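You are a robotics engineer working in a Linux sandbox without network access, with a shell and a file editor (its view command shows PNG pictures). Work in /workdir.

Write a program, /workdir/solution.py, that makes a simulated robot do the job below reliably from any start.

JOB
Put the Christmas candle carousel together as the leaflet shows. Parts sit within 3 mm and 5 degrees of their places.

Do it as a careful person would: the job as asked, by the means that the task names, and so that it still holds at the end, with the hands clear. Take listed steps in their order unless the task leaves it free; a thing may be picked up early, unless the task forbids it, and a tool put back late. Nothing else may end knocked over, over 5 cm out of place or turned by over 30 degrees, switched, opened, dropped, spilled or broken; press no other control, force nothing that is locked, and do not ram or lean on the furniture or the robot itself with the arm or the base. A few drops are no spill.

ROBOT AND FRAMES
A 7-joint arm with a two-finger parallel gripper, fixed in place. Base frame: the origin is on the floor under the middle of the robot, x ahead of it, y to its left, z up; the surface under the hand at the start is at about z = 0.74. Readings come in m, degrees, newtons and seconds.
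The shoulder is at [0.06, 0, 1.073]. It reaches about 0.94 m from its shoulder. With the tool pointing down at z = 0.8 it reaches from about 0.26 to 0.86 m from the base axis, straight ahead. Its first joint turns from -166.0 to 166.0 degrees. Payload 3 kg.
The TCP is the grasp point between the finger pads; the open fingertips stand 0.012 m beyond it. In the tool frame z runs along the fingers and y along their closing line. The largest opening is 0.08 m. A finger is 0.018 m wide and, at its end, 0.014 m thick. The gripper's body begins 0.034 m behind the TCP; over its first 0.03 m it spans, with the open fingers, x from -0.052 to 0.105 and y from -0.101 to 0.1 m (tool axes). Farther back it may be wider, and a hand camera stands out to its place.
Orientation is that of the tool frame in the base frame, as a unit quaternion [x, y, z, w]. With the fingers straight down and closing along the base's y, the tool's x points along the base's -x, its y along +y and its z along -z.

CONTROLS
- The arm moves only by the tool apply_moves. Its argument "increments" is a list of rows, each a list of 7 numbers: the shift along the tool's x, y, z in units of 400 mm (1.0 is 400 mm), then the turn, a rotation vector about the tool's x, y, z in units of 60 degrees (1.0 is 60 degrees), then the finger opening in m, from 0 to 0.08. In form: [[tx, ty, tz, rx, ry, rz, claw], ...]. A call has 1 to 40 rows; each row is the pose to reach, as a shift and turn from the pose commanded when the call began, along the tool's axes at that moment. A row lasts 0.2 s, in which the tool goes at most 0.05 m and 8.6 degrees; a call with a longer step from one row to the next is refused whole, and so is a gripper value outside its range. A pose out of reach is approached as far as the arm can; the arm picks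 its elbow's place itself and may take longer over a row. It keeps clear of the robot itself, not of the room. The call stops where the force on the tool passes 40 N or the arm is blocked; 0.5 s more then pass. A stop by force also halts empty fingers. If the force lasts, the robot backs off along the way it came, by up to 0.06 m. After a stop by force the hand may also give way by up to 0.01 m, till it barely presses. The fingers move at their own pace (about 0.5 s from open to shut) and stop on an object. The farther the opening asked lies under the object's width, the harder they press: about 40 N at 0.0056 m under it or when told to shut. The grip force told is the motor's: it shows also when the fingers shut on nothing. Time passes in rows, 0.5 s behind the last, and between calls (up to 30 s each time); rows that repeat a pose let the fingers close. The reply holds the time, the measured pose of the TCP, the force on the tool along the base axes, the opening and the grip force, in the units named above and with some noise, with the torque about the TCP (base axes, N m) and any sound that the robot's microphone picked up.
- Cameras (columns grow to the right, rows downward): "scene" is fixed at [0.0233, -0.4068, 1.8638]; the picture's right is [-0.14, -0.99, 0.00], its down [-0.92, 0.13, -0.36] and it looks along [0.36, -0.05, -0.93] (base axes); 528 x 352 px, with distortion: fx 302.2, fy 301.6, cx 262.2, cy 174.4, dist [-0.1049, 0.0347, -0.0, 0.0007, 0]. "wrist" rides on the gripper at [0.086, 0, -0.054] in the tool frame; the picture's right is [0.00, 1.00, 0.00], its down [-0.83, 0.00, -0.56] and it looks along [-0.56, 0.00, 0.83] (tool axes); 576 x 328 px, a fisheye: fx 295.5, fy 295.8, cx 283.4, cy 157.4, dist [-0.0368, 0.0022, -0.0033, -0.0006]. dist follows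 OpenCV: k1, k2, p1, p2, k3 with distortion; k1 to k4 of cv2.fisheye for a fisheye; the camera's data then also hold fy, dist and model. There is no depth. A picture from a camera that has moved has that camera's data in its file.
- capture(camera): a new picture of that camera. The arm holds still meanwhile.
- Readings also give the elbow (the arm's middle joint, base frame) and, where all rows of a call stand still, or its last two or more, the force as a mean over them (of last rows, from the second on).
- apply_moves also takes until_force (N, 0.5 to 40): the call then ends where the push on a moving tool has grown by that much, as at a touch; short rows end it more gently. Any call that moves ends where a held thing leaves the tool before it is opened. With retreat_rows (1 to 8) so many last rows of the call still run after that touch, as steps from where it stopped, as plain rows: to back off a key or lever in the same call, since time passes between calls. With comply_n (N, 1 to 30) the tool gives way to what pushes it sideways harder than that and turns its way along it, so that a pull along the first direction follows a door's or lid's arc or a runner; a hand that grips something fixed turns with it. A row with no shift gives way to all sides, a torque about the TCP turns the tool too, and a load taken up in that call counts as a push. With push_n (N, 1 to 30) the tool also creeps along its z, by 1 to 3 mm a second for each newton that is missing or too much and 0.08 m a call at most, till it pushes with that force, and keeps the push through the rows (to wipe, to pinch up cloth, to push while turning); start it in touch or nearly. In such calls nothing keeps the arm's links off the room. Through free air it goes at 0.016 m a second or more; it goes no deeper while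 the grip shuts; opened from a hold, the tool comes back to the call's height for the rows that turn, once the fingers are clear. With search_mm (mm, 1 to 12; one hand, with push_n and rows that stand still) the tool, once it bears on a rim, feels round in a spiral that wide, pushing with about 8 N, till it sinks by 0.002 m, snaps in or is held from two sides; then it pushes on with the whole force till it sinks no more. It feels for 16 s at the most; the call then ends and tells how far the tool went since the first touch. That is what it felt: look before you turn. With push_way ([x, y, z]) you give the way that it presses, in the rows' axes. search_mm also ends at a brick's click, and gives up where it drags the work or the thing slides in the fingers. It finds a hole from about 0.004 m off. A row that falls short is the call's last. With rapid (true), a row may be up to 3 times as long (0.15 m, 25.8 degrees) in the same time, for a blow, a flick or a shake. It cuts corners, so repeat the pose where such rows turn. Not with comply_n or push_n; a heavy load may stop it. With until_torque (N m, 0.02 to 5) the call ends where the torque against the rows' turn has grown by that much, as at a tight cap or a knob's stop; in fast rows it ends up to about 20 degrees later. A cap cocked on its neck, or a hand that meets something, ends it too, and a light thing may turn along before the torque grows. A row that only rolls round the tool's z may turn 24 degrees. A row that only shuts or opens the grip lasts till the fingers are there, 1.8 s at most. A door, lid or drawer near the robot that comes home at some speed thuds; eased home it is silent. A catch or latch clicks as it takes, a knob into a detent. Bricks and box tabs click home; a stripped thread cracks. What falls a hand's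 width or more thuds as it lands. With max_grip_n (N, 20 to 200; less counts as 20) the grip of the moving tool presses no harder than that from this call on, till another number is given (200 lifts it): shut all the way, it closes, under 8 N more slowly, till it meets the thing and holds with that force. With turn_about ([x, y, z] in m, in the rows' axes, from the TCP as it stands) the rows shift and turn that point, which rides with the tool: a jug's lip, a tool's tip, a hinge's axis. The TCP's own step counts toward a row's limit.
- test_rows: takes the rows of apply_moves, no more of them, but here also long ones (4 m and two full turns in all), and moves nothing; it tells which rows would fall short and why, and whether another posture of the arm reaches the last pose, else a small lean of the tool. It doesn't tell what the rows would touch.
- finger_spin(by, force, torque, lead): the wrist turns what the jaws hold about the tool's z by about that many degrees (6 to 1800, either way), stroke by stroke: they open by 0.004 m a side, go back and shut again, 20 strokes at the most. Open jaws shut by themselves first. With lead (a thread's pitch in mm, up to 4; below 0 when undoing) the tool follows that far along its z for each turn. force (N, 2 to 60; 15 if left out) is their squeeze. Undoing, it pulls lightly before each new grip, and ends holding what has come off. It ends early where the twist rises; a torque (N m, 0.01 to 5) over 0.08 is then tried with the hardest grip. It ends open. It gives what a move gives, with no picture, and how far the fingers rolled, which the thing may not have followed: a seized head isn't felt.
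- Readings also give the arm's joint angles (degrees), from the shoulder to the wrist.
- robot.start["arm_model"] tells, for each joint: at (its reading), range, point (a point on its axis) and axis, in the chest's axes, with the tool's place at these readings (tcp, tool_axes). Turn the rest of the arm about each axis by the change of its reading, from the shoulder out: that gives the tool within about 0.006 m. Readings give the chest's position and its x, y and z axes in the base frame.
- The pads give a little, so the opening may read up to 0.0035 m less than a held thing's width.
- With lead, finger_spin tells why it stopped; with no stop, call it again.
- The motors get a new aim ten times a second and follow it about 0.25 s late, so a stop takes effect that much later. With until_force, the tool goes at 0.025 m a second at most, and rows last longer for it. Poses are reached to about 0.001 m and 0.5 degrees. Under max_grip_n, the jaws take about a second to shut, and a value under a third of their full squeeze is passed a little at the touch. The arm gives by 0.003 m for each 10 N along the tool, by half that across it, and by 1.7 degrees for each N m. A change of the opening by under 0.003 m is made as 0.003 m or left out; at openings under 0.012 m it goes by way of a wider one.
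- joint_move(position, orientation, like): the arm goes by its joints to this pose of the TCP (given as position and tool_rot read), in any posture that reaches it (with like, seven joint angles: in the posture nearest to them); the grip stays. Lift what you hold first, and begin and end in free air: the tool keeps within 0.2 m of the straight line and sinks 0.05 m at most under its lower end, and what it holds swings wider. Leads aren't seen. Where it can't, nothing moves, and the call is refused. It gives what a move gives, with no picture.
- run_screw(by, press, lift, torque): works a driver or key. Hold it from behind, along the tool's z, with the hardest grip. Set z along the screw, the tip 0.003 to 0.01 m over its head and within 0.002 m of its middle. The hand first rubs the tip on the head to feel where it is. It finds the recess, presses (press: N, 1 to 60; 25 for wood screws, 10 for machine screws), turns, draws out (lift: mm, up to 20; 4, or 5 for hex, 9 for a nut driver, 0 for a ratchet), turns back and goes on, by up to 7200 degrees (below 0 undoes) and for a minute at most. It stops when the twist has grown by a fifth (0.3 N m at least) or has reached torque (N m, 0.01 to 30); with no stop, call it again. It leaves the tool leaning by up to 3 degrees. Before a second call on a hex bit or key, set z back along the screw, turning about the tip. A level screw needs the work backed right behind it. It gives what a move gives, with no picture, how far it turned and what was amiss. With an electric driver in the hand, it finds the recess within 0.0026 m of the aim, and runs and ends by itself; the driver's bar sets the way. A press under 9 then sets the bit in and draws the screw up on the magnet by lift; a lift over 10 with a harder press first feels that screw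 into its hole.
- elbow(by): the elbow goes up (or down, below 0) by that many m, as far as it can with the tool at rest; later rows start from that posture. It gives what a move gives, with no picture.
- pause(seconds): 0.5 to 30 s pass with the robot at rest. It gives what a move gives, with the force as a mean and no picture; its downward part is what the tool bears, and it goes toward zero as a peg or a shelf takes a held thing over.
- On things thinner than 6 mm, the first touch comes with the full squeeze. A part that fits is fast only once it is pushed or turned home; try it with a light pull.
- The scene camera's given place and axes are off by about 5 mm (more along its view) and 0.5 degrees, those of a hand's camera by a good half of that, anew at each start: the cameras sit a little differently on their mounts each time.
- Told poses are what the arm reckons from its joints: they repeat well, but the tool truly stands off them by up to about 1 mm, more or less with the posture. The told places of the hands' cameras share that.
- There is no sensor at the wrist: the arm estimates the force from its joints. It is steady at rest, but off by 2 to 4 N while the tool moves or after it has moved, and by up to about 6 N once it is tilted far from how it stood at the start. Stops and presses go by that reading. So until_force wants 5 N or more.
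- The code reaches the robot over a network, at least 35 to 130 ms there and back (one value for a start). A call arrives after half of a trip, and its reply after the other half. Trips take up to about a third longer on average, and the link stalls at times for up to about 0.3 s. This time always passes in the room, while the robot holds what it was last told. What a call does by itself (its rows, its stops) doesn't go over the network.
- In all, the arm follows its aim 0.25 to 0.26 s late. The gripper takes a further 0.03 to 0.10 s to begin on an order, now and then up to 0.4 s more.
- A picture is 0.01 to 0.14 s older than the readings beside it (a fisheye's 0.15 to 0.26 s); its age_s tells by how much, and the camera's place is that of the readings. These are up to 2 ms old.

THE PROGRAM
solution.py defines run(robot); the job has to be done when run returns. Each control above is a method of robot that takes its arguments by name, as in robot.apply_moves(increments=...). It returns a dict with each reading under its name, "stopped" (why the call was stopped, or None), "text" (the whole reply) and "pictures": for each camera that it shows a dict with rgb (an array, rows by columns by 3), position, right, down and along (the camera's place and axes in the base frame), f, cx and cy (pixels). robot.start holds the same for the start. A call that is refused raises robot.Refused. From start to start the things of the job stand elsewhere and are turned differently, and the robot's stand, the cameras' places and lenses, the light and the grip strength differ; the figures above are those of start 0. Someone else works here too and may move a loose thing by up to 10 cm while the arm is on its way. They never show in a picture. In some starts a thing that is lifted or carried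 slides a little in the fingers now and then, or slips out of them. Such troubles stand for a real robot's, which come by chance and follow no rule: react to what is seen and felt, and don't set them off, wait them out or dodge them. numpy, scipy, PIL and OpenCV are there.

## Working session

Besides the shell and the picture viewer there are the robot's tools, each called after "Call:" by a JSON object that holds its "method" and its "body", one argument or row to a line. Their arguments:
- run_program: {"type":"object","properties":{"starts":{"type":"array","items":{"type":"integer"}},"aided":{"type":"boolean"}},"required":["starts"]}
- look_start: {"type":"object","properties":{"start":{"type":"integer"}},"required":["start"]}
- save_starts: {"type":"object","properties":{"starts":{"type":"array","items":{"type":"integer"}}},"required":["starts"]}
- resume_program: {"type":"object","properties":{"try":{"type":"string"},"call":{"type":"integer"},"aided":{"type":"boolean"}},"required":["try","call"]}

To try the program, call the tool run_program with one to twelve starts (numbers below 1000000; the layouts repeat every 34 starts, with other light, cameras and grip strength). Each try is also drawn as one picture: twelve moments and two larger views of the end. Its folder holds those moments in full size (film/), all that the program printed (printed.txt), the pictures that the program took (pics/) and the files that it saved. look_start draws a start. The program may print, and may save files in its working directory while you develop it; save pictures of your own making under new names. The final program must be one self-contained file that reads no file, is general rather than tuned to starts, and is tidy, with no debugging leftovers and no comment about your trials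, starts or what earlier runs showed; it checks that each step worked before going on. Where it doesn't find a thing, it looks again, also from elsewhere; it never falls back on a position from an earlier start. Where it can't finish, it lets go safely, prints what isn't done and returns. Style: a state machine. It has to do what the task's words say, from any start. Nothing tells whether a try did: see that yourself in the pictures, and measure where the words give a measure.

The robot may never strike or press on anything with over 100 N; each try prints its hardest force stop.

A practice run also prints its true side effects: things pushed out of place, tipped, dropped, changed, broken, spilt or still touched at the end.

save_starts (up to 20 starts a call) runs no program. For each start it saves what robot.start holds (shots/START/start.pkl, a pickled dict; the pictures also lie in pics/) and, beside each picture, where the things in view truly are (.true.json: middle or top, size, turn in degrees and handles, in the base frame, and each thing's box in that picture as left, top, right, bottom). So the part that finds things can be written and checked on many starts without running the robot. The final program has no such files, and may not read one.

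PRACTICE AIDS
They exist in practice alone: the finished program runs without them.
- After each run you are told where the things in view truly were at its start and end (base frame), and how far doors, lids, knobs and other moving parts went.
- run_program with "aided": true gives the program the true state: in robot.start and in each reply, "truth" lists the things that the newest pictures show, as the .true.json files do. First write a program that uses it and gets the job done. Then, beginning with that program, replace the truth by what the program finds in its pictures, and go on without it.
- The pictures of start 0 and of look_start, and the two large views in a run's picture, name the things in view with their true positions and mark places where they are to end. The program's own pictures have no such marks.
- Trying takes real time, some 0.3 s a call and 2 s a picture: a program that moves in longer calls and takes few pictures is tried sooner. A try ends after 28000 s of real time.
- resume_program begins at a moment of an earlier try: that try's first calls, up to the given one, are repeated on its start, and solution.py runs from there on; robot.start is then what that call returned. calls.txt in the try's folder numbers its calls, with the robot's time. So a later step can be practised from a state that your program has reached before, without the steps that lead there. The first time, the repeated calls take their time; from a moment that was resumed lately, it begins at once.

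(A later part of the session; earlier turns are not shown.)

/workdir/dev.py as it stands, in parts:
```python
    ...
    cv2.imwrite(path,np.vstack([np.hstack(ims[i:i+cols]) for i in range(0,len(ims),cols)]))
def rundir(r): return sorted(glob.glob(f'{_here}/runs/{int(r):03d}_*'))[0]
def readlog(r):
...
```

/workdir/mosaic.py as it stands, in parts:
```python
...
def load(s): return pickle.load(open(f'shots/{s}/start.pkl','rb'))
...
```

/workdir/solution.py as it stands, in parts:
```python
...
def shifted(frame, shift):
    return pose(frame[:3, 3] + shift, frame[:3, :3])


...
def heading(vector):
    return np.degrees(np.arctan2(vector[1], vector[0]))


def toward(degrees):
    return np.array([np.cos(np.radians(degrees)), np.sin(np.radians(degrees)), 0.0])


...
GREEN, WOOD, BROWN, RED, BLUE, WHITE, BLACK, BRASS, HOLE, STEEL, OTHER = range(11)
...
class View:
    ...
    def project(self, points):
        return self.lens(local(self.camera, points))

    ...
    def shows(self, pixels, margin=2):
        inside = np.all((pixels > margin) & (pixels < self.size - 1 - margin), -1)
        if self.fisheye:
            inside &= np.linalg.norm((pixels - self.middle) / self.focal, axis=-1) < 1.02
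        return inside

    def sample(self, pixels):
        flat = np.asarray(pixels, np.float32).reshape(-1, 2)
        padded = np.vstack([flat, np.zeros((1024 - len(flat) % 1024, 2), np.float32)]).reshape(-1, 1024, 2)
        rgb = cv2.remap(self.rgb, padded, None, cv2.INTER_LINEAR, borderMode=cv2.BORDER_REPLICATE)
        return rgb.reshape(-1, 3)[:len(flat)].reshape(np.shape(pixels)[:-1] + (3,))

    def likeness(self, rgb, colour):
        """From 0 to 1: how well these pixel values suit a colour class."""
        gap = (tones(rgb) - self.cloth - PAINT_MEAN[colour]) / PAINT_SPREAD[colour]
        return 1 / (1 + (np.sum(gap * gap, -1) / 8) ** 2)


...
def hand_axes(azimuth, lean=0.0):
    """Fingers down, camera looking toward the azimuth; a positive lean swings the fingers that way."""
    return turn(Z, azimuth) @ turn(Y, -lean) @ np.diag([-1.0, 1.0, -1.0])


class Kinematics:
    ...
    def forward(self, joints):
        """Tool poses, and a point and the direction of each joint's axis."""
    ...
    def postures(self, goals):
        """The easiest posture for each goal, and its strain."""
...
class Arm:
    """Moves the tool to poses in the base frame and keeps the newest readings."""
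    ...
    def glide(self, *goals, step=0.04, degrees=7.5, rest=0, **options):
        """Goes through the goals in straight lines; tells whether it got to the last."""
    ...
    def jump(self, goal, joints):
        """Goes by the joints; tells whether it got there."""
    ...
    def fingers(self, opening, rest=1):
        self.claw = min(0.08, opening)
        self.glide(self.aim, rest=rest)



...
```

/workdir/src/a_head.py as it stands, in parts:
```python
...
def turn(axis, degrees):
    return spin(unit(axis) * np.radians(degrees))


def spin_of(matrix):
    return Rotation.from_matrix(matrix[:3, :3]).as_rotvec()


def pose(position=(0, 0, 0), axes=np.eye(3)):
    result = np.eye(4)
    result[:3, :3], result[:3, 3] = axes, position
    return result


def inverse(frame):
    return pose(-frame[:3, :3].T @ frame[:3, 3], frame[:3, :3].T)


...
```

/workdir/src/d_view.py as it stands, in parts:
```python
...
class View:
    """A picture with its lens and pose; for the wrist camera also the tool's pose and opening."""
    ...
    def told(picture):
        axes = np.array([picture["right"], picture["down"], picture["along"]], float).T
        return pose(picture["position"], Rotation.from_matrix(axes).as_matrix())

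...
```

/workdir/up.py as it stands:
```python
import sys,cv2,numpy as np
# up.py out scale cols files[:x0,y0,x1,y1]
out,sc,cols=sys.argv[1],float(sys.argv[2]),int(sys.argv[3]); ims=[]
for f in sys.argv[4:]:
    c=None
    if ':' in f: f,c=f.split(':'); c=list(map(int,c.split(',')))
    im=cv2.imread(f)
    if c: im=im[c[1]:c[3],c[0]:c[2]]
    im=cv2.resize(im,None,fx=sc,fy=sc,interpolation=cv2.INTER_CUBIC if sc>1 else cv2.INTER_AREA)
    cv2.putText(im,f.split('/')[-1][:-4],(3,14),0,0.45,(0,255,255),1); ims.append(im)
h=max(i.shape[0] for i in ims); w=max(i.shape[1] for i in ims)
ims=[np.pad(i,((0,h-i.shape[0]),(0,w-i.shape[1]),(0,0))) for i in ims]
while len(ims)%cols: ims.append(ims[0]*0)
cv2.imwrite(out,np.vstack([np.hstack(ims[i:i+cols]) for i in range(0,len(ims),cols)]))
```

View /workdir/tmp/a.png

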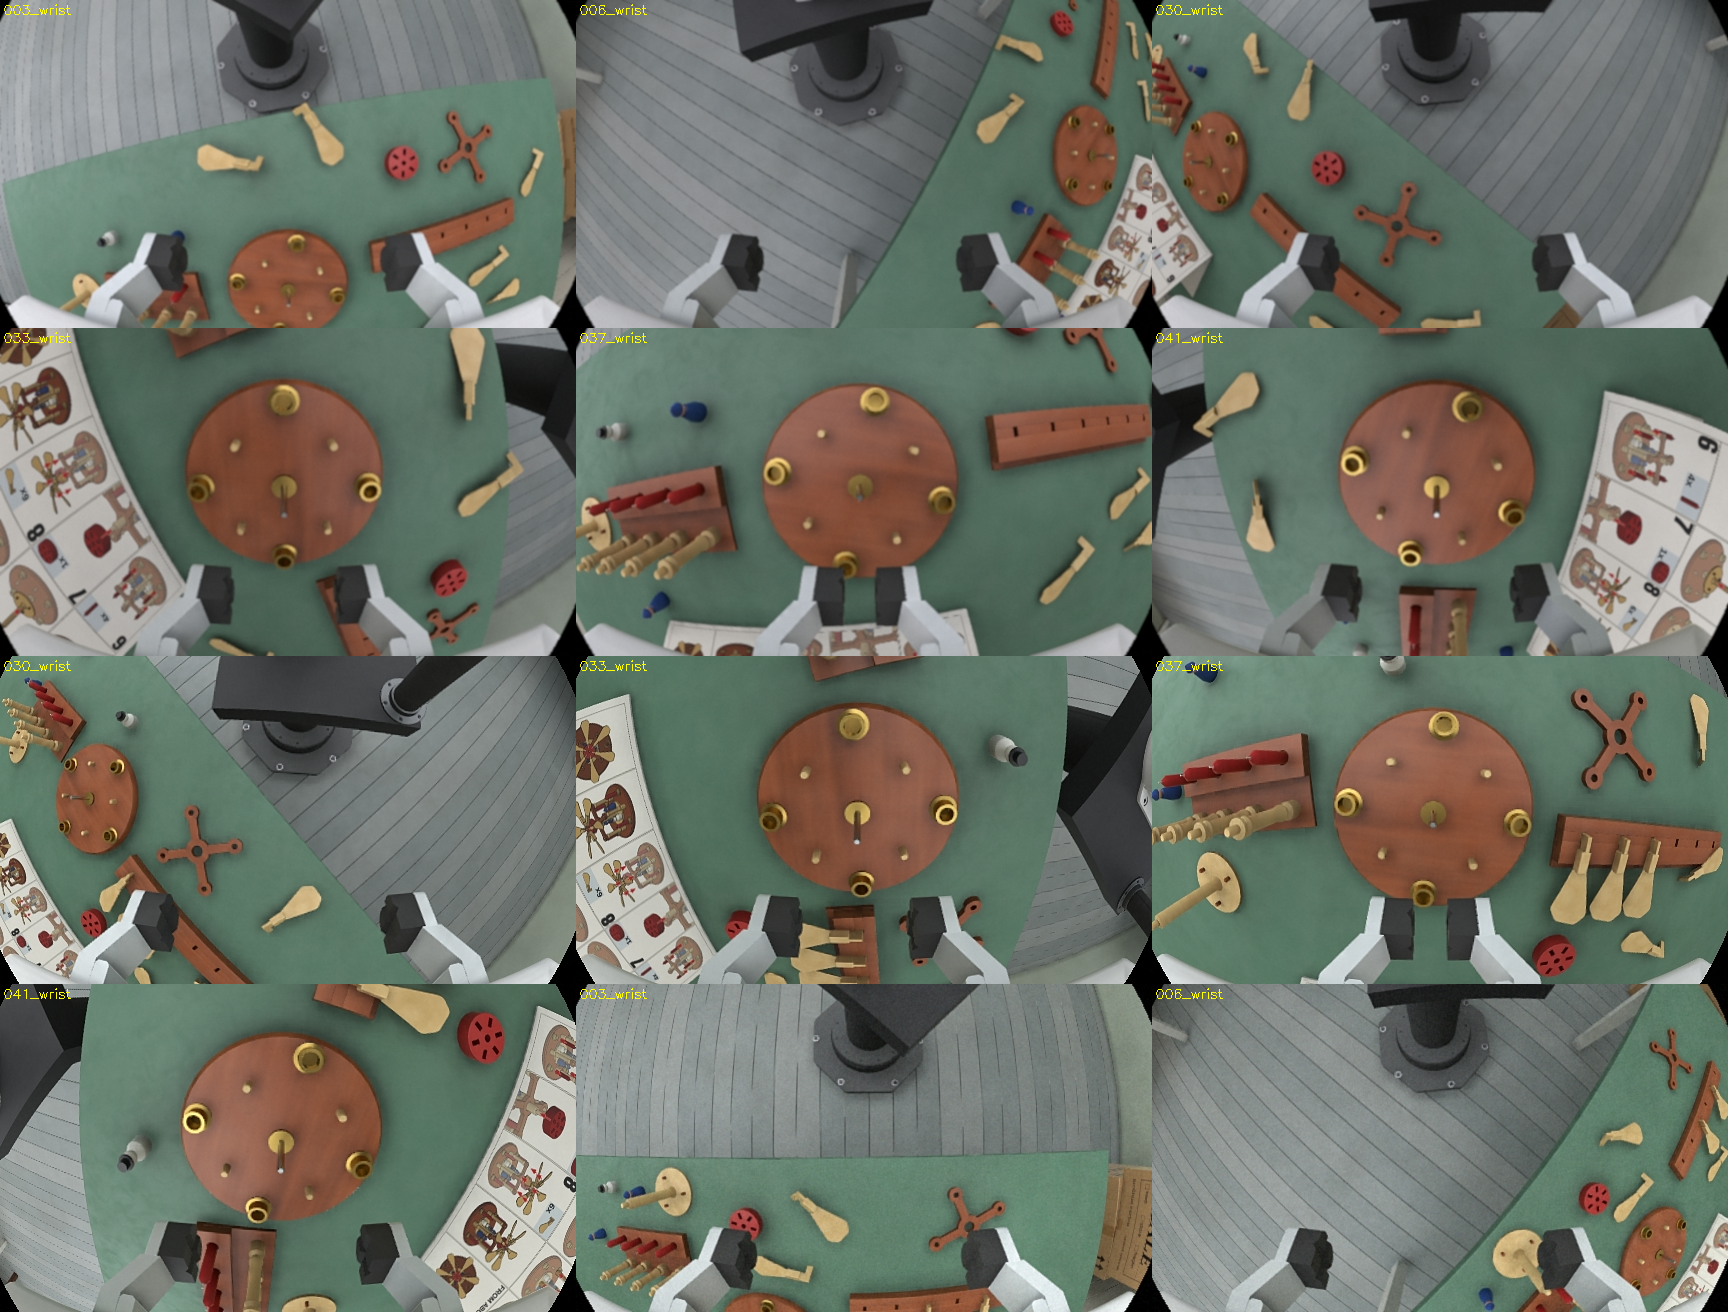

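```bash
cd /workdir && df -h . | tail -1 && cat > rec.py <<'E'

class _Rec:
    def __init__(s,robot):
        import pickle,time
        s._r=robot; s.start=robot.start; s.Refused=robot.Refused; s._f=open('log.pkl','wb'); s._p=pickle; s.n=0
        s.note('start',{},robot.start)
    def note(s,name,kw,r):
        if isinstance(r,dict) and r.get('pictures'):
            r=dict(r,pictures={c:{k:x for k,x in p.items() if k!='rgb'} for c,p in r['pictures'].items()})
        s._p.dump((name,kw,r,s.n),s._f); s._f.flush()
    def __getattr__(s,name):
        def call(**kw):
            s.n+=1
            try: r=getattr(s._r,name)(**kw)
            except s.Refused as e:
                s.note(name,kw,str(e)); raise
            s.note(name,kw,r); return r
        return call
E
python3 - <<'E'
import re
s=open('/workdir/dev.py').read()
s=s[:s.index('def rundir')]+'''def rundir(r,s=None): return sorted(glob.glob(f'{_here}/runs/{int(r):03d}_start{"*" if s is None else s}'))[0]
def starts_of(r): return sorted(int(d.split('start')[-1]) for d in glob.glob(f'{_here}/runs/{int(r):03d}_start*'))
def readlog(r,s=None):
    out=[]; f=open(rundir(r,s)+'/log.pkl','rb')
    while True:
        try: out.append(pickle.load(f))
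        except Exception: return out
'''
open('/workdir/dev.py','w').write(s)
E
python3 - <<'E'
import sys; sys.path.insert(0,'/workdir')
from dev import *
MOUNT = pose((0.0862,0,-0.0546), turn(Y,-34.22) @ turn(Z,90))
for s in (0,2,25):
    L=readlog(10,s); last=None
    for it in L:
        name,kw,r=it[:3]
        if isinstance(r,dict) and 'position' in r: last=r
        if isinstance(r,dict) and r.get('pictures',{}).get('wrist') is not None:
            T=pose(last['position'],Rotation.from_quat(last['tool_rot']).as_matrix()); C=View.told(r['pictures']['wrist'])@inverse(MOUNT)
            print(s,name,((C[:3,3]-T[:3,3])*1000).round(2),np.degrees(spin_of(C[:3,:3]@T[:3,:3].T)).round(3),r['pictures']['wrist'].get('age_s'), last['position'])
print(L[-1][2]['text']); print(L[-2][2]['text'])
E
```

```text
/dev/vda        252G  1.6G   80G   2% /
0 start [-0.96  0.47  0.  ] [0.113 0.066 0.043] 0.247 [0.4164, -0.2485, 1.0014]
0 capture [-1.03  0.92  0.21] [0.086 0.05  0.06 ] 0.244 [0.298, -0.3476, 1.1061]
0 capture [-0.59  0.8   0.09] [ 0.128 -0.014  0.106] 0.247 [-0.0531, -0.4057, 1.1064]
0 capture [-0.61  0.84  0.09] [ 0.093 -0.002 -0.028] 0.25 [-0.0797, -0.5538, 1.1074]
0 capture [-0.63  0.84 -0.47] [ 0.164 -0.037 -0.019] 0.237 [0.0408, -0.6211, 1.0692]
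0 capture [-1.66  0.3  -0.18] [ 0.115 -0.085 -0.182] 0.255 [0.2451, -0.6098, 1.0451]
0 capture [-1.95  0.34 -1.  ] [ 0.009 -0.235 -0.157] 0.233 [0.4646, -0.5008, 1.0339]
0 capture [-0.9   1.09  0.74] [ 0.201 -0.139 -0.089] 0.258 [0.6347, -0.2955, 1.0278]
0 capture [-1.18  0.5   0.03] [ 0.111 -0.004  0.034] 0.23 [0.4792, -0.0403, 1.1069]
0 capture [-1.08  0.17  0.33] [0.03  0.076 0.031] 0.25 [0.3663, -0.5047, 0.9463]
0 capture [-1.43  1.12 -0.  ] [ 0.085  0.012 -0.098] 0.247 [0.4079, -0.4963, 0.9504]
0 capture [-0.65  0.27 -0.11] [0.184 0.03  0.14 ] 0.235 [0.43, -0.4597, 0.947]
2 start [ 0.92 -0.71  0.33] [-0.017 -0.021  0.002] 0.207 [0.3997, 0.359, 1.0303]
2 capture [ 0.9  -0.35  0.42] [ 0.013 -0.086 -0.085] 0.189 [0.3611, 0.294, 1.1058]
2 capture [ 0.73 -0.47  0.  ] [-0.042  0.007  0.017] 0.188 [0.479, -0.0421, 1.1067]
2 capture [ 0.68 -0.24 -0.02] [ 0.023 -0.086 -0.004] 0.184 [0.6302, -0.0488, 1.1034]
2 capture [ 0.39 -0.72  0.23] [ 0.083  0.046 -0.11 ] 0.209 [0.6765, 0.0817, 1.0683]
2 capture [ 0.88 -1.58 -0.56] [ 0.182 -0.016 -0.306] 0.199 [0.6324, 0.2829, 1.0468]
2 capture [ 2.46 -0.51  0.76] [ 0.12   0.074 -0.382] 0.203 [0.4864, 0.4815, 1.0338]
2 capture [ 1.51 -1.48 -0.82] [ 0.06  -0.113  0.162] 0.21 [0.2543, 0.6158, 1.0295]
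2 capture [ 1.03 -0.73  0.19] [ 0.007 -0.028 -0.028] 0.206 [0.0282, 0.4195, 1.106]
2 capture [ 0.84 -0.37  0.46] [-0.012 -0.09  -0.061] 0.211 [0.4053, 0.3505, 0.9463]
2 capture [ 0.75 -0.47  0.23] [0.059 0.051 0.101] 0.196 [0.3871, 0.3888, 0.9506]
2 capture [ 0.86 -0.17  0.15] [ 0.069  0.062 -0.153] 0.201 [0.3455, 0.4005, 0.9466]
25 start [ 0.74 -0.33  0.16] [-0.045 -0.037  0.074] 0.188 [0.191, 0.4187, 0.9928]
25 capture [ 0.65 -0.59  0.18] [-0.001 -0.058  0.069] 0.193 [0.3614, 0.2937, 1.1067]
25 capture [ 0.47 -0.45  0.01] [ 0.028 -0.058  0.087] 0.193 [0.479, -0.0423, 1.1067]
25 capture [ 0.8  -0.49  0.21] [ 0.004 -0.066 -0.03 ] 0.192 [0.6299, -0.0469, 1.1043]
25 capture [ 0.83 -1.02  0.37] [ 0.035 -0.116  0.178] 0.187 [0.6766, 0.0835, 1.0695]
25 capture [ 0.72 -0.61  0.14] [ 0.009 -0.039  0.149] 0.213 [0.6331, 0.2814, 1.0475]
25 capture [ 0.78 -1.39  0.18] [-0.026  0.046 -0.069] 0.216 [0.4897, 0.4807, 1.0366]
25 capture [ 1.38 -0.8   0.39] [-0.056 -0.023  0.028] 0.188 [0.2577, 0.616, 1.0309]
25 capture [ 0.66 -0.83  0.26] [-0.018 -0.043 -0.01 ] 0.186 [0.0284, 0.4202, 1.1067]
25 capture [ 0.81 -0.59 -0.01] [-0.026 -0.059  0.106] 0.205 [0.7273, 0.3672, 0.9465]
25 capture [ 0.71 -1.37  0.26] [ 0.045  0.053 -0.034] 0.194 [0.5553, 0.2714, 0.8049]
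25 capture [ 0.88 -0.41  0.03] [ 0.06  -0.035  0.075] 0.21 [0.6872, 0.4325, 0.9465]
taken
time: 34.1
position: [0.6872, 0.4325, 0.9465]
tool_rot: [0.407, 0.909, 0.034, -0.081]
contact_force: [0.2, 1.3, -1.0]
moment: [-0.13, -0.14, -0.09]
width: 0.0601
grasp_force: 0.1
joint angles: [31.7, 49.0, 0.9, 62.5, 9.8, 70.6, 77.2]
elbow: [0.308, 0.155, 1.2182]
chest position: [0.0001, 0.0002, 1.0731]
chest axes: [[1.0, 0.0, 0.0], [0.0, 1.0, 0.0], [0.0, 0.0, 1.0]]
```

```bash
cd /workdir && cat > ex.py <<'E'
MOUNT = pose((0.0862, 0, -0.0546), turn(Y, -34.22) @ turn(Z, 90))
def run(robot):
    import time
    robot=_Rec(robot); a=Arm(robot); K=a.kinematics; t0=time.time()
    v=View(robot.start['pictures']['scene'])
    g=np.stack(np.meshgrid(np.arange(-1,1,.01),np.arange(-1,1,.01),[0]),-1).reshape(-1,3); g=g[np.linalg.norm(g,axis=1)<0.8]
    px=v.project(g+[.06,0,.74]); w=v.shows(px)&(v.likeness(v.sample(px),GREEN)>0.7); az=heading(g[w].mean(0))
    a.glide(shifted(a.aim,Z*max(0,1.08-a.aim[2,3])))
    res=[]
    def go(T):
        j,s=K.postures([T])
        if not np.isfinite(s[0]): res.append('X'); return
        ok=a.jump(T,j[0])
        if not ok:
            mid=(a.joints+j[0])/2; a.jump(K.forward(mid)[0][0],mid); ok=a.jump(T,j[0]); res.append('s')
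        res.append(str(int(np.abs(a.joints-j[0]).max())) if ok else 'F')
        robot.pause(seconds=0.5)
        robot.capture(camera='wrist')
    for d,r,z,l in [(35,.33,1.14,-18),(0,.33,1.14,-18),(-35,.33,1.14,-18),(-54,.5,1.13,-6),(-27,.5,1.13,-6),(0,.5,1.13,-6),(27,.5,1.13,-6),(54,.5,1.13,-6)]:
        R=hand_axes(az+d,l); go(pose(np.array([.06,0,z])+r*toward(az+d)-R@MOUNT[:3,3],R))
    B=np.array([t for t in robot.start['truth'] if 'base' in t['name']][0]['centre']); B[2]=.76; az=heading(B-K.shoulder)
    for d,l,w,dist in [(90,-15,0.04,.26),(0,18,0.012,.3),(-90,-15,0.06,.26),(0,0,0.025,.2)]:
        a.fingers(w)
        R=hand_axes(az+d,l); go(pose(B-R@(MOUNT[:3,3]+dist*MOUNT[:3,2]),R))
    robot.pause(seconds=0.5)
    print(' '.join(res),round(time.time()-t0))
E
cat src/a_* src/b_* src/d_* src/g_* rec.py ex.py > solution.py
```

```text
(no output)
```

Call:
{"method": "run_program", "body": {
  "starts": [0,1,2,3,5,8,15,25],
  "aided": true
}}

```text
start 0: the program ran to its end; ended at 47 s after 42 calls; force stops 0; side effects: none; picture: runs/011_start0/film.png
truly, at the start (base frame, m): carousel base middle [0.402, -0.488, 0.777], turned 25.0 degrees; carousel turntable middle [0.094, -0.784, 0.814], turned -127.0 degrees; snowman figure middle [0.095, -0.615, 0.766], turned 5.0 degrees; carol singer figure middle [0.263, -0.793, 0.769], turned 83.0 degrees; carol singer figure middle [0.202, -0.527, 0.769], turned -59.0 degrees; carousel post middle [0.296, -0.635, 0.805], turned -138.0 degrees; small candle middle [0.258, -0.593, 0.782], turned -138.0 degrees; carousel post middle [0.259, -0.668, 0.805], turned -138.0 degrees; small candle middle [0.221, -0.627, 0.782], turned -138.0 degrees; carousel post middle [0.222, -0.702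, 0.805], turned -138.0 degrees; small candle middle [0.184, -0.66, 0.782], turned -138.0 degrees; carousel post middle [0.185, -0.735, 0.805], turned -138.0 degrees; small candle middle [0.147, -0.694, 0.782], turned -138.0 degrees; carousel cross middle [0.541, -0.11, 0.745], turned 21.0 degrees; fan hub middle [0.438, -0.213, 0.751], turned -120.0 degrees; fan vane middle [0.73, -0.041, 0.747], turned -85.0 degrees
truly, at the end (base frame, m): carousel base middle [0.372, -0.436, 0.777], turned 25.0 degrees; carousel turntable middle [0.094, -0.784, 0.814], turned -127.0 degrees; snowman figure middle [0.095, -0.615, 0.766], turned 5.0 degrees; carol singer figure middle [0.263, -0.793, 0.769], turned 83.0 degrees; carol singer figure middle [0.202, -0.527, 0.769], turned -59.0 degrees; carousel post middle [0.296, -0.635, 0.805], turned -138.0 degrees; small candle middle [0.258, -0.593, 0.782], turned -138.0 degrees; carousel post middle [0.259, -0.668, 0.805], turned -138.0 degrees; small candle middle [0.221, -0.627, 0.782], turned -138.0 degrees; carousel post middle [0.222, -0.702, 0.805], turned -138.0 degrees; small candle middle [0.184, -0.66, 0.782], turned -138.0 degrees; carousel post middle [0.185, -0.735, 0.805], turned -138.0 degrees; small candle middle [0.147, -0.694, 0.782], turned -138.0 degrees; carousel cross middle [0.541, -0.11, 0.745], turned 21.0 degrees; fan hub middle [0.438, -0.213, 0.751], turned -120.0 degrees; fan vane middle [0.73, -0.041, 0.747], turned -85.0 degrees
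0 0 3 4 1 2 0 0 1 6 2 1 39

start 1: the program ran to its end; ended at 45 s after 39 calls; force stops 0; side effects: none; picture: runs/011_start1/film.png
truly, at the start (base frame, m): carousel base middle [0.351, 0.281, 0.777], turned -46.0 degrees; carousel turntable middle [0.725, 0.03, 0.814], turned -8.0 degrees; snowman figure middle [0.763, 0.206, 0.766], turned -141.0 degrees; carol singer figure middle [0.536, 0.111, 0.769], turned 160.0 degrees; carol singer figure middle [0.483, 0.131, 0.769], turned 127.0 degrees; carousel post middle [0.605, 0.291, 0.805], turned -50.0 degrees; small candle middle [0.562, 0.254, 0.782], turned -50.0 degrees; carousel post middle [0.637, 0.252, 0.805], turned -50.0 degrees; small candle middle [0.594, 0.216, 0.782], turned -50.0 degrees; carousel post middle [0.669, 0.214, 0.805], turned -50.0 degrees; small candle middle [0.626, 0.178, 0.782], turned -50.0 degrees; carousel post middle [0.702, 0.176, 0.805], turned -50.0 degrees; small candle middle [0.659, 0.14, 0.782], turned -50.0 degrees; carousel cross middle [0.062, 0.609, 0.745], turned -149.0 degrees; fan hub middle [0.242, 0.5, 0.751], turned -40.0 degrees; fan vane middle [0.097, 0.47, 0.747], turned -159.0 degrees
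truly, at the end (base frame, m): carousel base middle [0.351, 0.281, 0.777], turned -46.0 degrees; carousel turntable middle [0.725, 0.03, 0.814], turned -8.0 degrees; snowman figure middle [0.763, 0.206, 0.766], turned -141.0 degrees; carol singer figure middle [0.536, 0.111, 0.769], turned 160.0 degrees; carol singer figure middle [0.483, 0.131, 0.769], turned 127.0 degrees; carousel post middle [0.605, 0.291, 0.805], turned -50.0 degrees; small candle middle [0.562, 0.254, 0.782], turned -50.0 degrees; carousel post middle [0.637, 0.252, 0.805], turned -50.0 degrees; small candle middle [0.594, 0.216, 0.782], turned -50.0 degrees; carousel post middle [0.669, 0.214, 0.805], turned -50.0 degrees; small candle middle [0.626, 0.178, 0.782], turned -50.0 degrees; carousel post middle [0.702, 0.176, 0.805], turned -50.0 degrees; small candle middle [0.659, 0.14, 0.782], turned -50.0 degrees; carousel cross middle [0.062, 0.609, 0.745], turned -149.0 degrees; fan hub middle [0.242, 0.5, 0.751], turned -40.0 degrees; fan vane middle [0.097, 0.47, 0.747], turned -159.0 degrees
0 1 1 1 2 1 1 2 2 X 3 3 36

start 2: the program ran to its end; ended at 48 s after 39 calls; force stops 0; side effects: none; picture: runs/011_start2/film.png
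truly, at the start (base frame, m): carousel base middle [0.38, 0.381, 0.777], turned -47.0 degrees; carousel turntable middle [0.674, 0.265, 0.814], turned 132.0 degrees; snowman figure middle [0.314, 0.239, 0.766], turned -88.0 degrees; carol singer figure middle [0.489, 0.047, 0.769], turned -159.0 degrees; carol singer figure middle [0.645, 0.119, 0.769], turned 148.0 degrees; carousel post middle [0.496, 0.28, 0.805], turned -35.0 degrees; small candle middle [0.463, 0.235, 0.782], turned -35.0 degrees; carousel post middle [0.537, 0.252, 0.805], turned -35.0 degrees; small candle middle [0.504, 0.206, 0.782], turned -35.0 degrees; carousel post middle [0.577, 0.223, 0.805], turned -35.0 degrees; small candle middle [0.545, 0.177, 0.782], turned -35.0 degrees; carousel post middle [0.618, 0.194, 0.805], turned -35.0 degrees; small candle middle [0.586, 0.148, 0.782], turned -35.0 degrees; carousel cross middle [0.162, 0.452, 0.745], turned 148.0 degrees; fan hub middle [0.383, 0.621, 0.751], turned -97.0 degrees; fan vane middle [0.118, 0.713, 0.758], turned 156.0 degrees
truly, at the end (base frame, m): carousel base middle [0.38, 0.381, 0.777], turned -47.0 degrees; carousel turntable middle [0.674, 0.265, 0.814], turned 132.0 degrees; snowman figure middle [0.314, 0.239, 0.766], turned -88.0 degrees; carol singer figure middle [0.489, 0.047, 0.769], turned -159.0 degrees; carol singer figure middle [0.645, 0.119, 0.769], turned 148.0 degrees; carousel post middle [0.496, 0.28, 0.805], turned -35.0 degrees; small candle middle [0.463, 0.235, 0.782], turned -35.0 degrees; carousel post middle [0.537, 0.252, 0.805], turned -35.0 degrees; small candle middle [0.504, 0.206, 0.782], turned -35.0 degrees; carousel post middle [0.577, 0.223, 0.805], turned -35.0 degrees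; small candle middle [0.545, 0.177, 0.782], turned -35.0 degrees; carousel post middle [0.618, 0.194, 0.805], turned -35.0 degrees; small candle middle [0.586, 0.148, 0.782], turned -35.0 degrees; carousel cross middle [0.162, 0.452, 0.745], turned 148.0 degrees; fan hub middle [0.383, 0.621, 0.751], turned -97.0 degrees; fan vane middle [0.118, 0.713, 0.758], turned 156.0 degrees
3 1 0 0 2 3 0 0 3 X 0 2 36

start 3: the program ran to its end; ended at 49 s after 39 calls; force stops 0; side effects: none; picture: runs/011_start3/film.png
truly, at the start (base frame, m): carousel base middle [0.413, 0.346, 0.777], turned -37.0 degrees; carousel turntable middle [0.312, 0.186, 0.814], turned 53.0 degrees; snowman figure middle [0.517, 0.004, 0.766], turned -9.0 degrees; carol singer figure middle [0.539, 0.113, 0.769], turned 92.0 degrees; carol singer figure middle [0.707, 0.031, 0.769], turned -134.0 degrees; carousel post middle [0.588, 0.287, 0.805], turned -44.0 degrees; small candle middle [0.55, 0.247, 0.782], turned -44.0 degrees; carousel post middle [0.625, 0.252, 0.805], turned -44.0 degrees; small candle middle [0.586, 0.212, 0.782], turned -44.0 degrees; carousel post middle [0.661, 0.218, 0.805], turned -44.0 degrees; small candle middle [0.622, 0.177, 0.782], turned -44.0 degrees; carousel post middle [0.697, 0.183, 0.805], turned -44.0 degrees; small candle middle [0.658, 0.143, 0.782], turned -44.0 degrees; carousel cross middle [0.111, 0.495, 0.745], turned -44.0 degrees; fan hub middle [0.236, 0.419, 0.751], turned -13.0 degrees; fan vane middle [-0.029, 0.584, 0.747], turned 61.0 degrees
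truly, at the end (base frame, m): carousel base middle [0.413, 0.346, 0.777], turned -37.0 degrees; carousel turntable middle [0.312, 0.186, 0.814], turned 53.0 degrees; carol singer figure middle [0.539, 0.113, 0.769], turned 92.0 degrees; carol singer figure middle [0.707, 0.031, 0.769], turned -134.0 degrees; carousel post middle [0.588, 0.287, 0.805], turned -44.0 degrees; small candle middle [0.55, 0.247, 0.782], turned -44.0 degrees; carousel post middle [0.625, 0.252, 0.805], turned -44.0 degrees; small candle middle [0.586, 0.212, 0.782], turned -44.0 degrees; carousel post middle [0.661, 0.218, 0.805], turned -44.0 degrees; small candle middle [0.622, 0.177, 0.782], turned -44.0 degrees; carousel post middle [0.697, 0.183, 0.805], turned -44.0 degrees; small candle middle [0.658, 0.143, 0.782], turned -44.0 degrees; carousel cross middle [0.111, 0.495, 0.745], turned -44.0 degrees; fan hub middle [0.236, 0.419, 0.751], turned -13.0 degrees; fan vane middle [-0.029, 0.584, 0.747], turned 61.0 degrees; fan vane middle [0.003, 0.463, 0.747], turned -53.0 degrees
2 0 0 0 1 0 0 4 2 X 9 1 36

start 5: the program ran to its end; ended at 49 s after 39 calls; force stops 0; side effects: none; picture: runs/011_start5/film.png
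truly, at the start (base frame, m): carousel base middle [0.446, 0.31, 0.777], turned -43.0 degrees; carousel turntable middle [0.529, 0.027, 0.814], turned 70.0 degrees; snowman figure middle [0.601, -0.066, 0.766], turned 117.0 degrees; carol singer figure middle [0.821, 0.09, 0.769], turned -168.0 degrees; carol singer figure middle [0.668, 0.018, 0.769], turned 162.0 degrees; carousel post middle [0.664, 0.261, 0.805], turned -41.0 degrees; small candle middle [0.627, 0.219, 0.782], turned -41.0 degrees; carousel post middle [0.701, 0.228, 0.805], turned -41.0 degrees; small candle middle [0.664, 0.186, 0.782], turned -41.0 degrees; carousel post middle [0.739, 0.196, 0.805], turned -41.0 degrees; small candle middle [0.702, 0.153, 0.782], turned -41.0 degrees; carousel post middle [0.777, 0.163, 0.805], turned -41.0 degrees; small candle middle [0.74, 0.12, 0.782], turned -41.0 degrees; carousel cross middle [0.161, 0.471, 0.745], turned 141.0 degrees; fan hub middle [0.538, 0.442, 0.751], turned -83.0 degrees; fan vane middle [0.1, 0.6, 0.749], turned 70.0 degrees
truly, at the end (base frame, m): carousel base middle [0.446, 0.31, 0.777], turned -43.0 degrees; carousel turntable middle [0.529, 0.027, 0.814], turned 70.0 degrees; snowman figure middle [0.601, -0.066, 0.766], turned 117.0 degrees; carol singer figure middle [0.821, 0.09, 0.769], turned -168.0 degrees; carol singer figure middle [0.668, 0.018, 0.769], turned 162.0 degrees; carousel post middle [0.664, 0.261, 0.805], turned -41.0 degrees; small candle middle [0.627, 0.219, 0.782], turned -41.0 degrees; carousel post middle [0.701, 0.228, 0.805], turned -41.0 degrees; small candle middle [0.664, 0.186, 0.782], turned -41.0 degrees; carousel post middle [0.739, 0.196, 0.805], turned -41.0 degrees; small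 candle middle [0.702, 0.153, 0.782], turned -41.0 degrees; carousel post middle [0.777, 0.163, 0.805], turned -41.0 degrees; small candle middle [0.74, 0.12, 0.782], turned -41.0 degrees; carousel cross middle [0.161, 0.471, 0.745], turned 141.0 degrees; fan hub middle [0.538, 0.442, 0.751], turned -83.0 degrees; fan vane middle [0.1, 0.6, 0.749], turned 70.0 degrees
1 1 0 0 1 0 3 3 7 X 3 3 36

start 8: the program ran to its end; ended at 45 s after 39 calls; force stops 0; side effects: none; picture: runs/011_start8/film.png
truly, at the start (base frame, m): carousel base middle [0.49, -0.019, 0.777], turned -97.0 degrees; carousel turntable middle [0.407, -0.24, 0.814], turned 89.0 degrees; snowman figure middle [0.571, -0.401, 0.766], turned 154.0 degrees; carol singer figure middle [0.398, -0.346, 0.769], turned 43.0 degrees; carol singer figure middle [0.425, -0.48, 0.769], turned 11.0 degrees; carousel post middle [0.638, -0.188, 0.805], turned -97.0 degrees; small candle middle [0.583, -0.181, 0.782], turned -97.0 degrees; carousel post middle [0.632, -0.238, 0.805], turned -97.0 degrees; small candle middle [0.576, -0.231, 0.782], turned -97.0 degrees; carousel post middle [0.626, -0.288, 0.805], turned -97.0 degrees; small candle middle [0.57, -0.281, 0.782], turned -97.0 degrees; carousel post middle [0.619, -0.337, 0.805], turned -97.0 degrees; small candle middle [0.564, -0.33, 0.782], turned -97.0 degrees; carousel cross middle [0.357, 0.355, 0.745], turned -92.0 degrees; fan hub middle [0.321, -0.1, 0.751], turned 47.0 degrees; fan vane middle [0.603, 0.485, 0.747], turned -162.0 degrees
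truly, at the end (base frame, m): carousel base middle [0.49, -0.019, 0.777], turned -97.0 degrees; carousel turntable middle [0.407, -0.24, 0.814], turned 89.0 degrees; snowman figure middle [0.571, -0.401, 0.766], turned 154.0 degrees; carol singer figure middle [0.398, -0.346, 0.769], turned 43.0 degrees; carol singer figure middle [0.425, -0.48, 0.769], turned 11.0 degrees; carousel post middle [0.638, -0.188, 0.805], turned -97.0 degrees; small candle middle [0.583, -0.181, 0.782], turned -97.0 degrees; carousel post middle [0.632, -0.238, 0.805], turned -97.0 degrees; small candle middle [0.576, -0.231, 0.782], turned -97.0 degrees; carousel post middle [0.626, -0.288, 0.805], turned -97.0 degrees; small candle middle [0.57, -0.281, 0.782], turned -97.0 degrees; carousel post middle [0.619, -0.337, 0.805], turned -97.0 degrees; small candle middle [0.564, -0.33, 0.782], turned -97.0 degrees; carousel cross middle [0.357, 0.355, 0.745], turned -92.0 degrees; fan hub middle [0.321, -0.1, 0.751], turned 47.0 degrees; fan vane middle [0.603, 0.485, 0.747], turned -162.0 degrees
0 1 1 1 0 0 3 1 1 X 2 1 37

start 15: the program ran to its end; ended at 47 s after 42 calls; force stops 0; side effects: none; picture: runs/011_start15/film.png
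truly, at the start (base frame, m): carousel base middle [0.484, 0.343, 0.777], turned -45.0 degrees; carousel turntable middle [0.535, 0.139, 0.814], turned 71.0 degrees; snowman figure middle [0.449, 0.065, 0.766], turned -21.0 degrees; carol singer figure middle [0.652, 0.046, 0.769], turned -59.0 degrees; carol singer figure middle [0.77, 0.011, 0.769], turned -156.0 degrees; carousel post middle [0.709, 0.278, 0.805], turned -48.0 degrees; small candle middle [0.667, 0.241, 0.782], turned -48.0 degrees; carousel post middle [0.742, 0.241, 0.805], turned -48.0 degrees; small candle middle [0.701, 0.204, 0.782], turned -48.0 degrees; carousel post middle [0.776, 0.204, 0.805], turned -48.0 degrees; small candle middle [0.734, 0.166, 0.782], turned -48.0 degrees; carousel post middle [0.809, 0.167, 0.805], turned -48.0 degrees; small candle middle [0.768, 0.129, 0.782], turned -48.0 degrees; carousel cross middle [0.091, 0.592, 0.745], turned -53.0 degrees; fan hub middle [0.38, 0.192, 0.751], turned -172.0 degrees; fan vane middle [0.324, 0.716, 0.753], turned -61.0 degrees
truly, at the end (base frame, m): carousel base middle [0.484, 0.343, 0.777], turned -45.0 degrees; carousel turntable middle [0.535, 0.139, 0.814], turned 71.0 degrees; snowman figure middle [0.449, 0.065, 0.766], turned -21.0 degrees; carol singer figure middle [0.652, 0.046, 0.769], turned -59.0 degrees; carol singer figure middle [0.77, 0.011, 0.769], turned -156.0 degrees; carousel post middle [0.709, 0.278, 0.805], turned -48.0 degrees; small candle middle [0.667, 0.241, 0.782], turned -48.0 degrees; carousel post middle [0.742, 0.241, 0.805], turned -48.0 degrees; small candle middle [0.701, 0.204, 0.782], turned -48.0 degrees; carousel post middle [0.776, 0.204, 0.805], turned -48.0 degrees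; small candle middle [0.734, 0.166, 0.782], turned -48.0 degrees; carousel post middle [0.809, 0.167, 0.805], turned -48.0 degrees; small candle middle [0.768, 0.129, 0.782], turned -48.0 degrees; carousel cross middle [0.091, 0.592, 0.745], turned -53.0 degrees; fan hub middle [0.38, 0.192, 0.751], turned -172.0 degrees; fan vane middle [0.324, 0.716, 0.753], turned -61.0 degrees
2 1 1 0 0 2 1 0 1 3 0 3 36

start 25: the program ran to its end; ended at 50 s after 42 calls; force stops 0; side effects: none; picture: runs/011_start25/film.png
truly, at the start (base frame, m): carousel base middle [0.713, 0.403, 0.777], turned 39.0 degrees; carousel turntable middle [0.635, 0.084, 0.814], turned -136.0 degrees; snowman figure middle [0.766, -0.046, 0.766], turned 138.0 degrees; carol singer figure middle [0.704, 0.023, 0.769], turned -91.0 degrees; carol singer figure middle [0.903, -0.017, 0.769], turned -78.0 degrees; carousel post middle [0.746, 0.194, 0.805], turned -42.0 degrees; small candle middle [0.709, 0.152, 0.782], turned -42.0 degrees; carousel post middle [0.784, 0.161, 0.805], turned -42.0 degrees; small candle middle [0.746, 0.119, 0.782], turned -42.0 degrees; carousel post middle [0.821, 0.127, 0.805], turned -42.0 degrees; small candle middle [0.783, 0.086, 0.782], turned -42.0 degrees; carousel post middle [0.858, 0.094, 0.805], turned -42.0 degrees; small candle middle [0.82, 0.052, 0.782], turned -42.0 degrees; carousel cross middle [0.303, 0.494, 0.745], turned 25.0 degrees; fan hub middle [0.557, 0.226, 0.751], turned 123.0 degrees; fan vane middle [0.404, 0.816, 0.747], turned -135.0 degrees
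truly, at the end (base frame, m): carousel base middle [0.713, 0.403, 0.777], turned 39.0 degrees; carousel turntable middle [0.635, 0.084, 0.814], turned -136.0 degrees; snowman figure middle [0.766, -0.046, 0.766], turned 138.0 degrees; carol singer figure middle [0.704, 0.023, 0.769], turned -91.0 degrees; carol singer figure middle [0.903, -0.017, 0.769], turned -78.0 degrees; carousel post middle [0.746, 0.194, 0.805], turned -42.0 degrees; small candle middle [0.709, 0.152, 0.782], turned -42.0 degrees; carousel post middle [0.784, 0.161, 0.805], turned -42.0 degrees; small candle middle [0.746, 0.119, 0.782], turned -42.0 degrees; carousel post middle [0.821, 0.127, 0.805], turned -42.0 degrees; small candle middle [0.783, 0.086, 0.782], turned -42.0 degrees; carousel post middle [0.858, 0.094, 0.805], turned -42.0 degrees; small candle middle [0.82, 0.052, 0.782], turned -42.0 degrees; carousel cross middle [0.303, 0.494, 0.745], turned 25.0 degrees; fan hub middle [0.557, 0.226, 0.751], turned 123.0 degrees; fan vane middle [0.404, 0.816, 0.747], turned -135.0 degrees
1 2 0 0 1 1 0 0 0 0 0 0 39
```

```bash
cd /workdir && python3 up.py tmp/a.png 0.8 4 $(ls runs/011_start0/pics/*wrist.png | tail -12) $(ls runs/011_start25/pics/*wrist.png | tail -12| head -8)
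```

```text
(no output)
```

View /workdir/tmp/a.png

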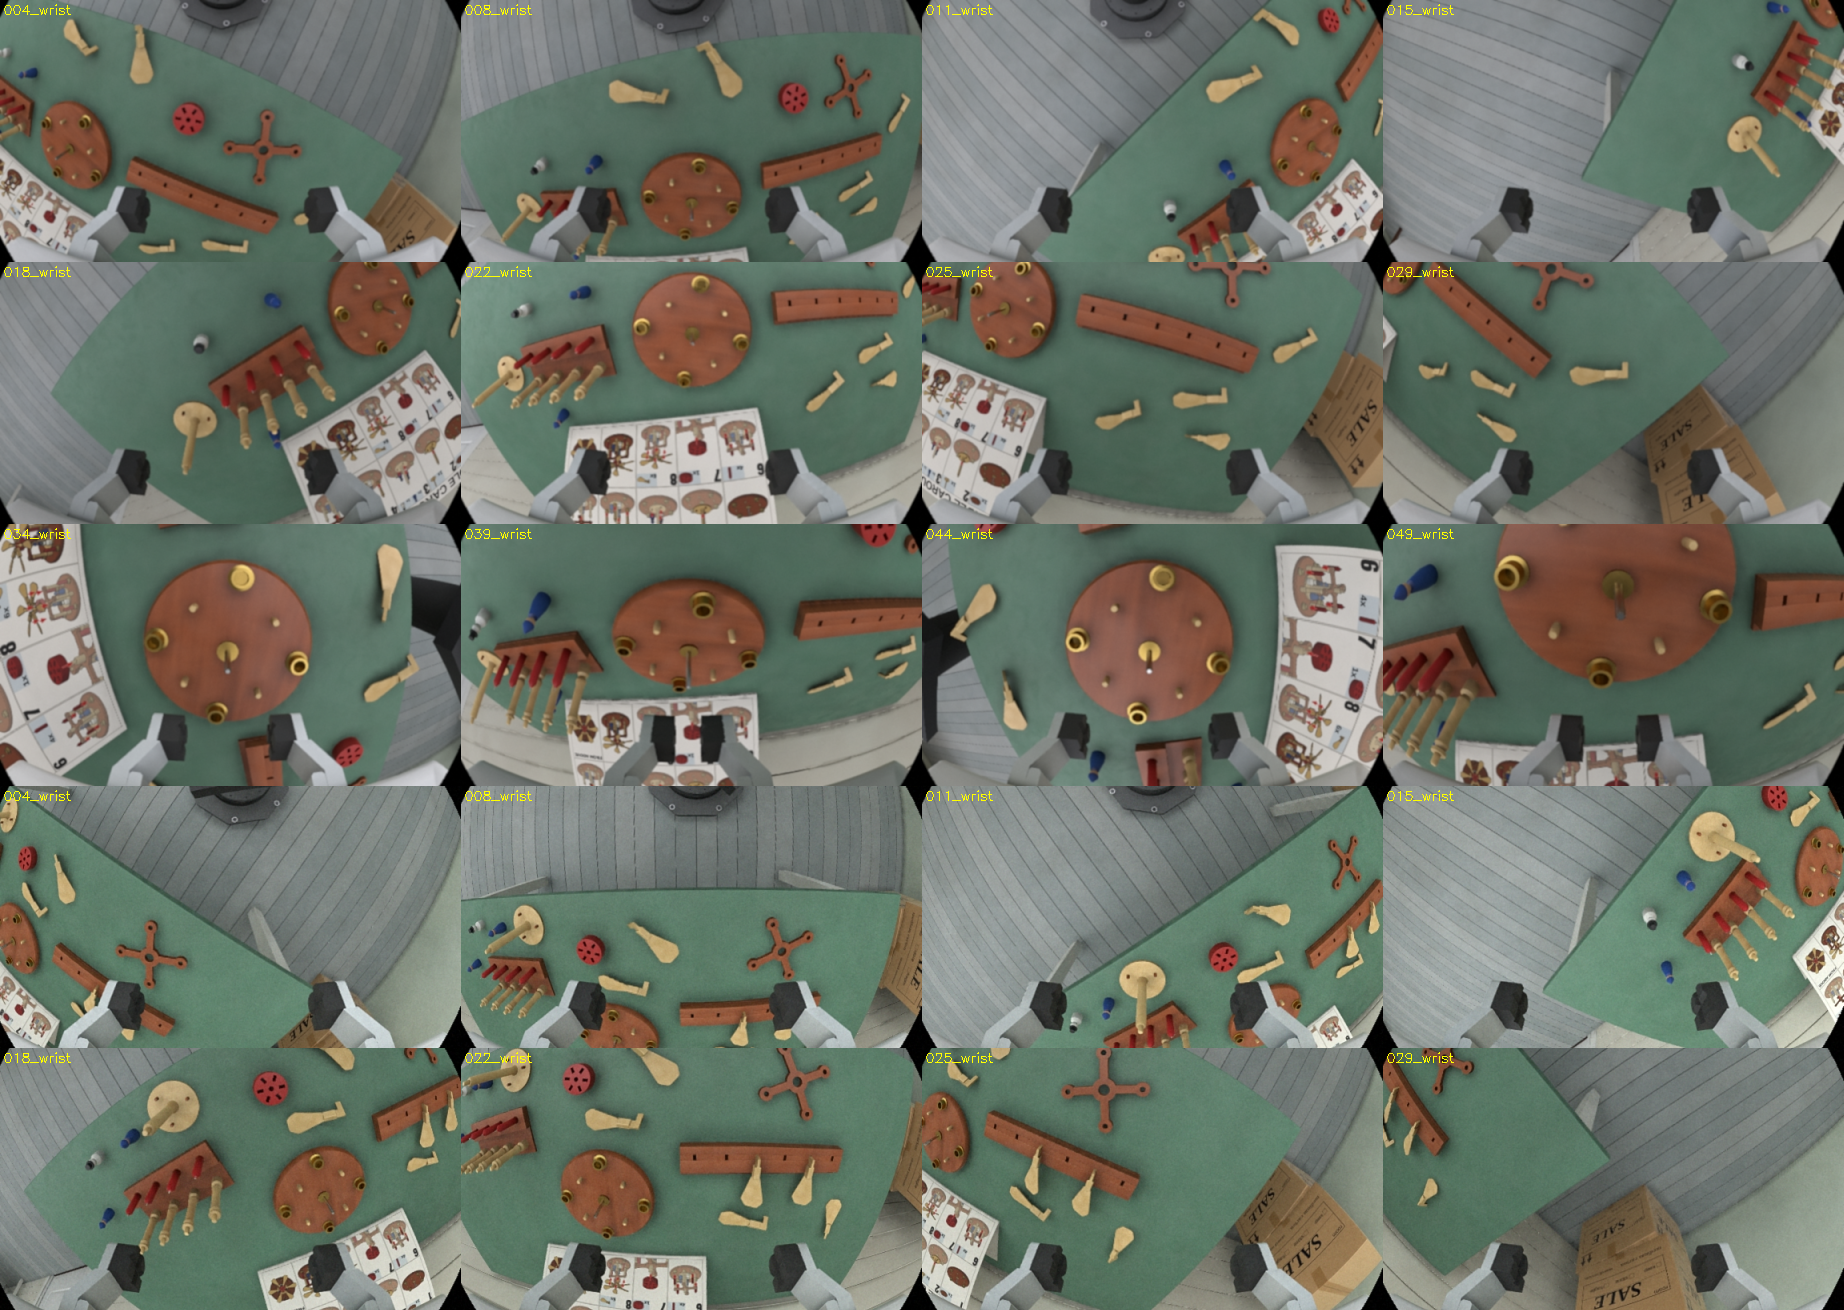

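```bash
cd /workdir && python3 - <<'E'
import sys; sys.path.insert(0,'/workdir')
from dev import *
P=pickle.load(open('tmp/par.pkl','rb'))['par']
for n in sorted({k[0] for k in P}): print(n,{k[1]:round(float(v),2) for k,v in P.items() if k[0]==n})
T=[]
for s in range(34):
    seen={}
    for c in ('scene','wrist'):
        for t in json.load(open(f'shots/{s}/pics/000_{c}.true.json'))['things']:
            if 'vane' in t['name']: seen[tuple(t['centre'])]=t
            elif t['name'] not in ('carousel base','carousel turntable','snowman figure','carol singer figure','carousel post','small candle','carousel cross','fan hub') or t['tilt']: print(s,t)
    T+=[(s,t['tilt'],t['centre'][2]) for t in seen.values()]
print(len(T),[t for t in T if t[1:]!=(39,.747)])
E
```

```text
base {'h': 17.87, 'R': 101.74, 'R0': 95.39, 'h0': 3.9, 'h1': 12.2, 'R1': 100.67, 'R2': 97.77, 'wr': 11.85, 'wh': 21.94, 'pr': 2.97, 'pt': 74.14, 'gr': 3.86, 'gt': 33.56, 'gR': 62.02, 'cR': 83.02, 'cf': 13.77, 'co': 10.45, 'cfh': 20.15, 'ct': 32.73}
candle {'r': 6.78, 'h': 65.38, 'r2': 2.58, 't': 72.02}
cross {'h': 9.86, 'R': 19.99, 'i': 9.34, 'w': 6.48, 'd': 61.96, 'e': 11.94, 'j': 4.44}
hub {'h': 22.92, 'R': 26.9, 'i': 4.08, 'w': 2.57, 'a': 12.41, 'b': 22.54}
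post {'r': 9.79, 'c': 8.89, 'H': 105.21, 'p': 3.87, 't': 118.89, 'r1': 6.6, 'r2': 8.79, 'r3': 6.98, 'r4': 6.96, 'r5': 8.6, 'r6': 5.54, 'z7': 101.16}
prack {'L': 99.48, 'a': -77.08, 'b': 22.05, 'c': -32.98, 'h': 18.09}
singer {'r': 11.82, 'b': 7.62, 'r0': 11.68, 'z1': 12.19, 'r2': 6.91, 'h': 45.96, 'h2': 48.51, 't': 59.49}
snowman {'r': 12.07, 'b': 8.88, 'c': 5.71, 'h': 41.87, 'h2': 44.04, 'r0': 11.98, 'z1': 17.97, 'r2': 9.0, 'r3': 6.82, 'r4': 8.7, 't': 52.99}
turntable {'R': 44.59, 'h': 5.96, 'r': 7.99, 'H': 133.66, 'p': 3.84, 't': 149.01, 'gr': 2.77, 'gt': 15.41, 'gR': 30.0}
vane {'w': 2.34, 'a': 4.78, 'h': 13.38, 'b0': 11.82, 'b1': 35.11, 'bw': 5.81, 'z0': 0.18, 'z1': 13.35, 'tab': -16.07, 'y0': 8.13, 'x1': 82.34, 'y1': 20.96, 'x2': 87.13, 'y2': 20.24, 'x3': 97.92, 'y3': 12.97, 'x4': 99.78, 'y4': 9.05, 'v0': 8.33, 'u1': 82.23, 'v1': 21.26, 'u2': 87.07, 'v2': 20.54, 'u3': 97.95, 'v3': 13.22, 'u4': 99.79, 'v4': 9.04, 't': 1.15, 'zb': 6.62, 'roll': 24.93}
vrack {'h': 22.81, 'L': 159.72, 'a': -19.7, 'p': 54.0, 'sx': 5.39, 'sy': 2.86, 'b': 29.82, 'a0': -19.0, 'b0': 39.87, 'L0': 159.57, 'h0': 7.5}
35 [(2, 20, 0.758), (5, 52, 0.749), (7, 4, 0.762), (14, 4, 0.762), (15, 88, 0.753), (21, 4, 0.762), (23, 4, 0.762), (23, 4, 0.762), (30, 4, 0.762)]
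```

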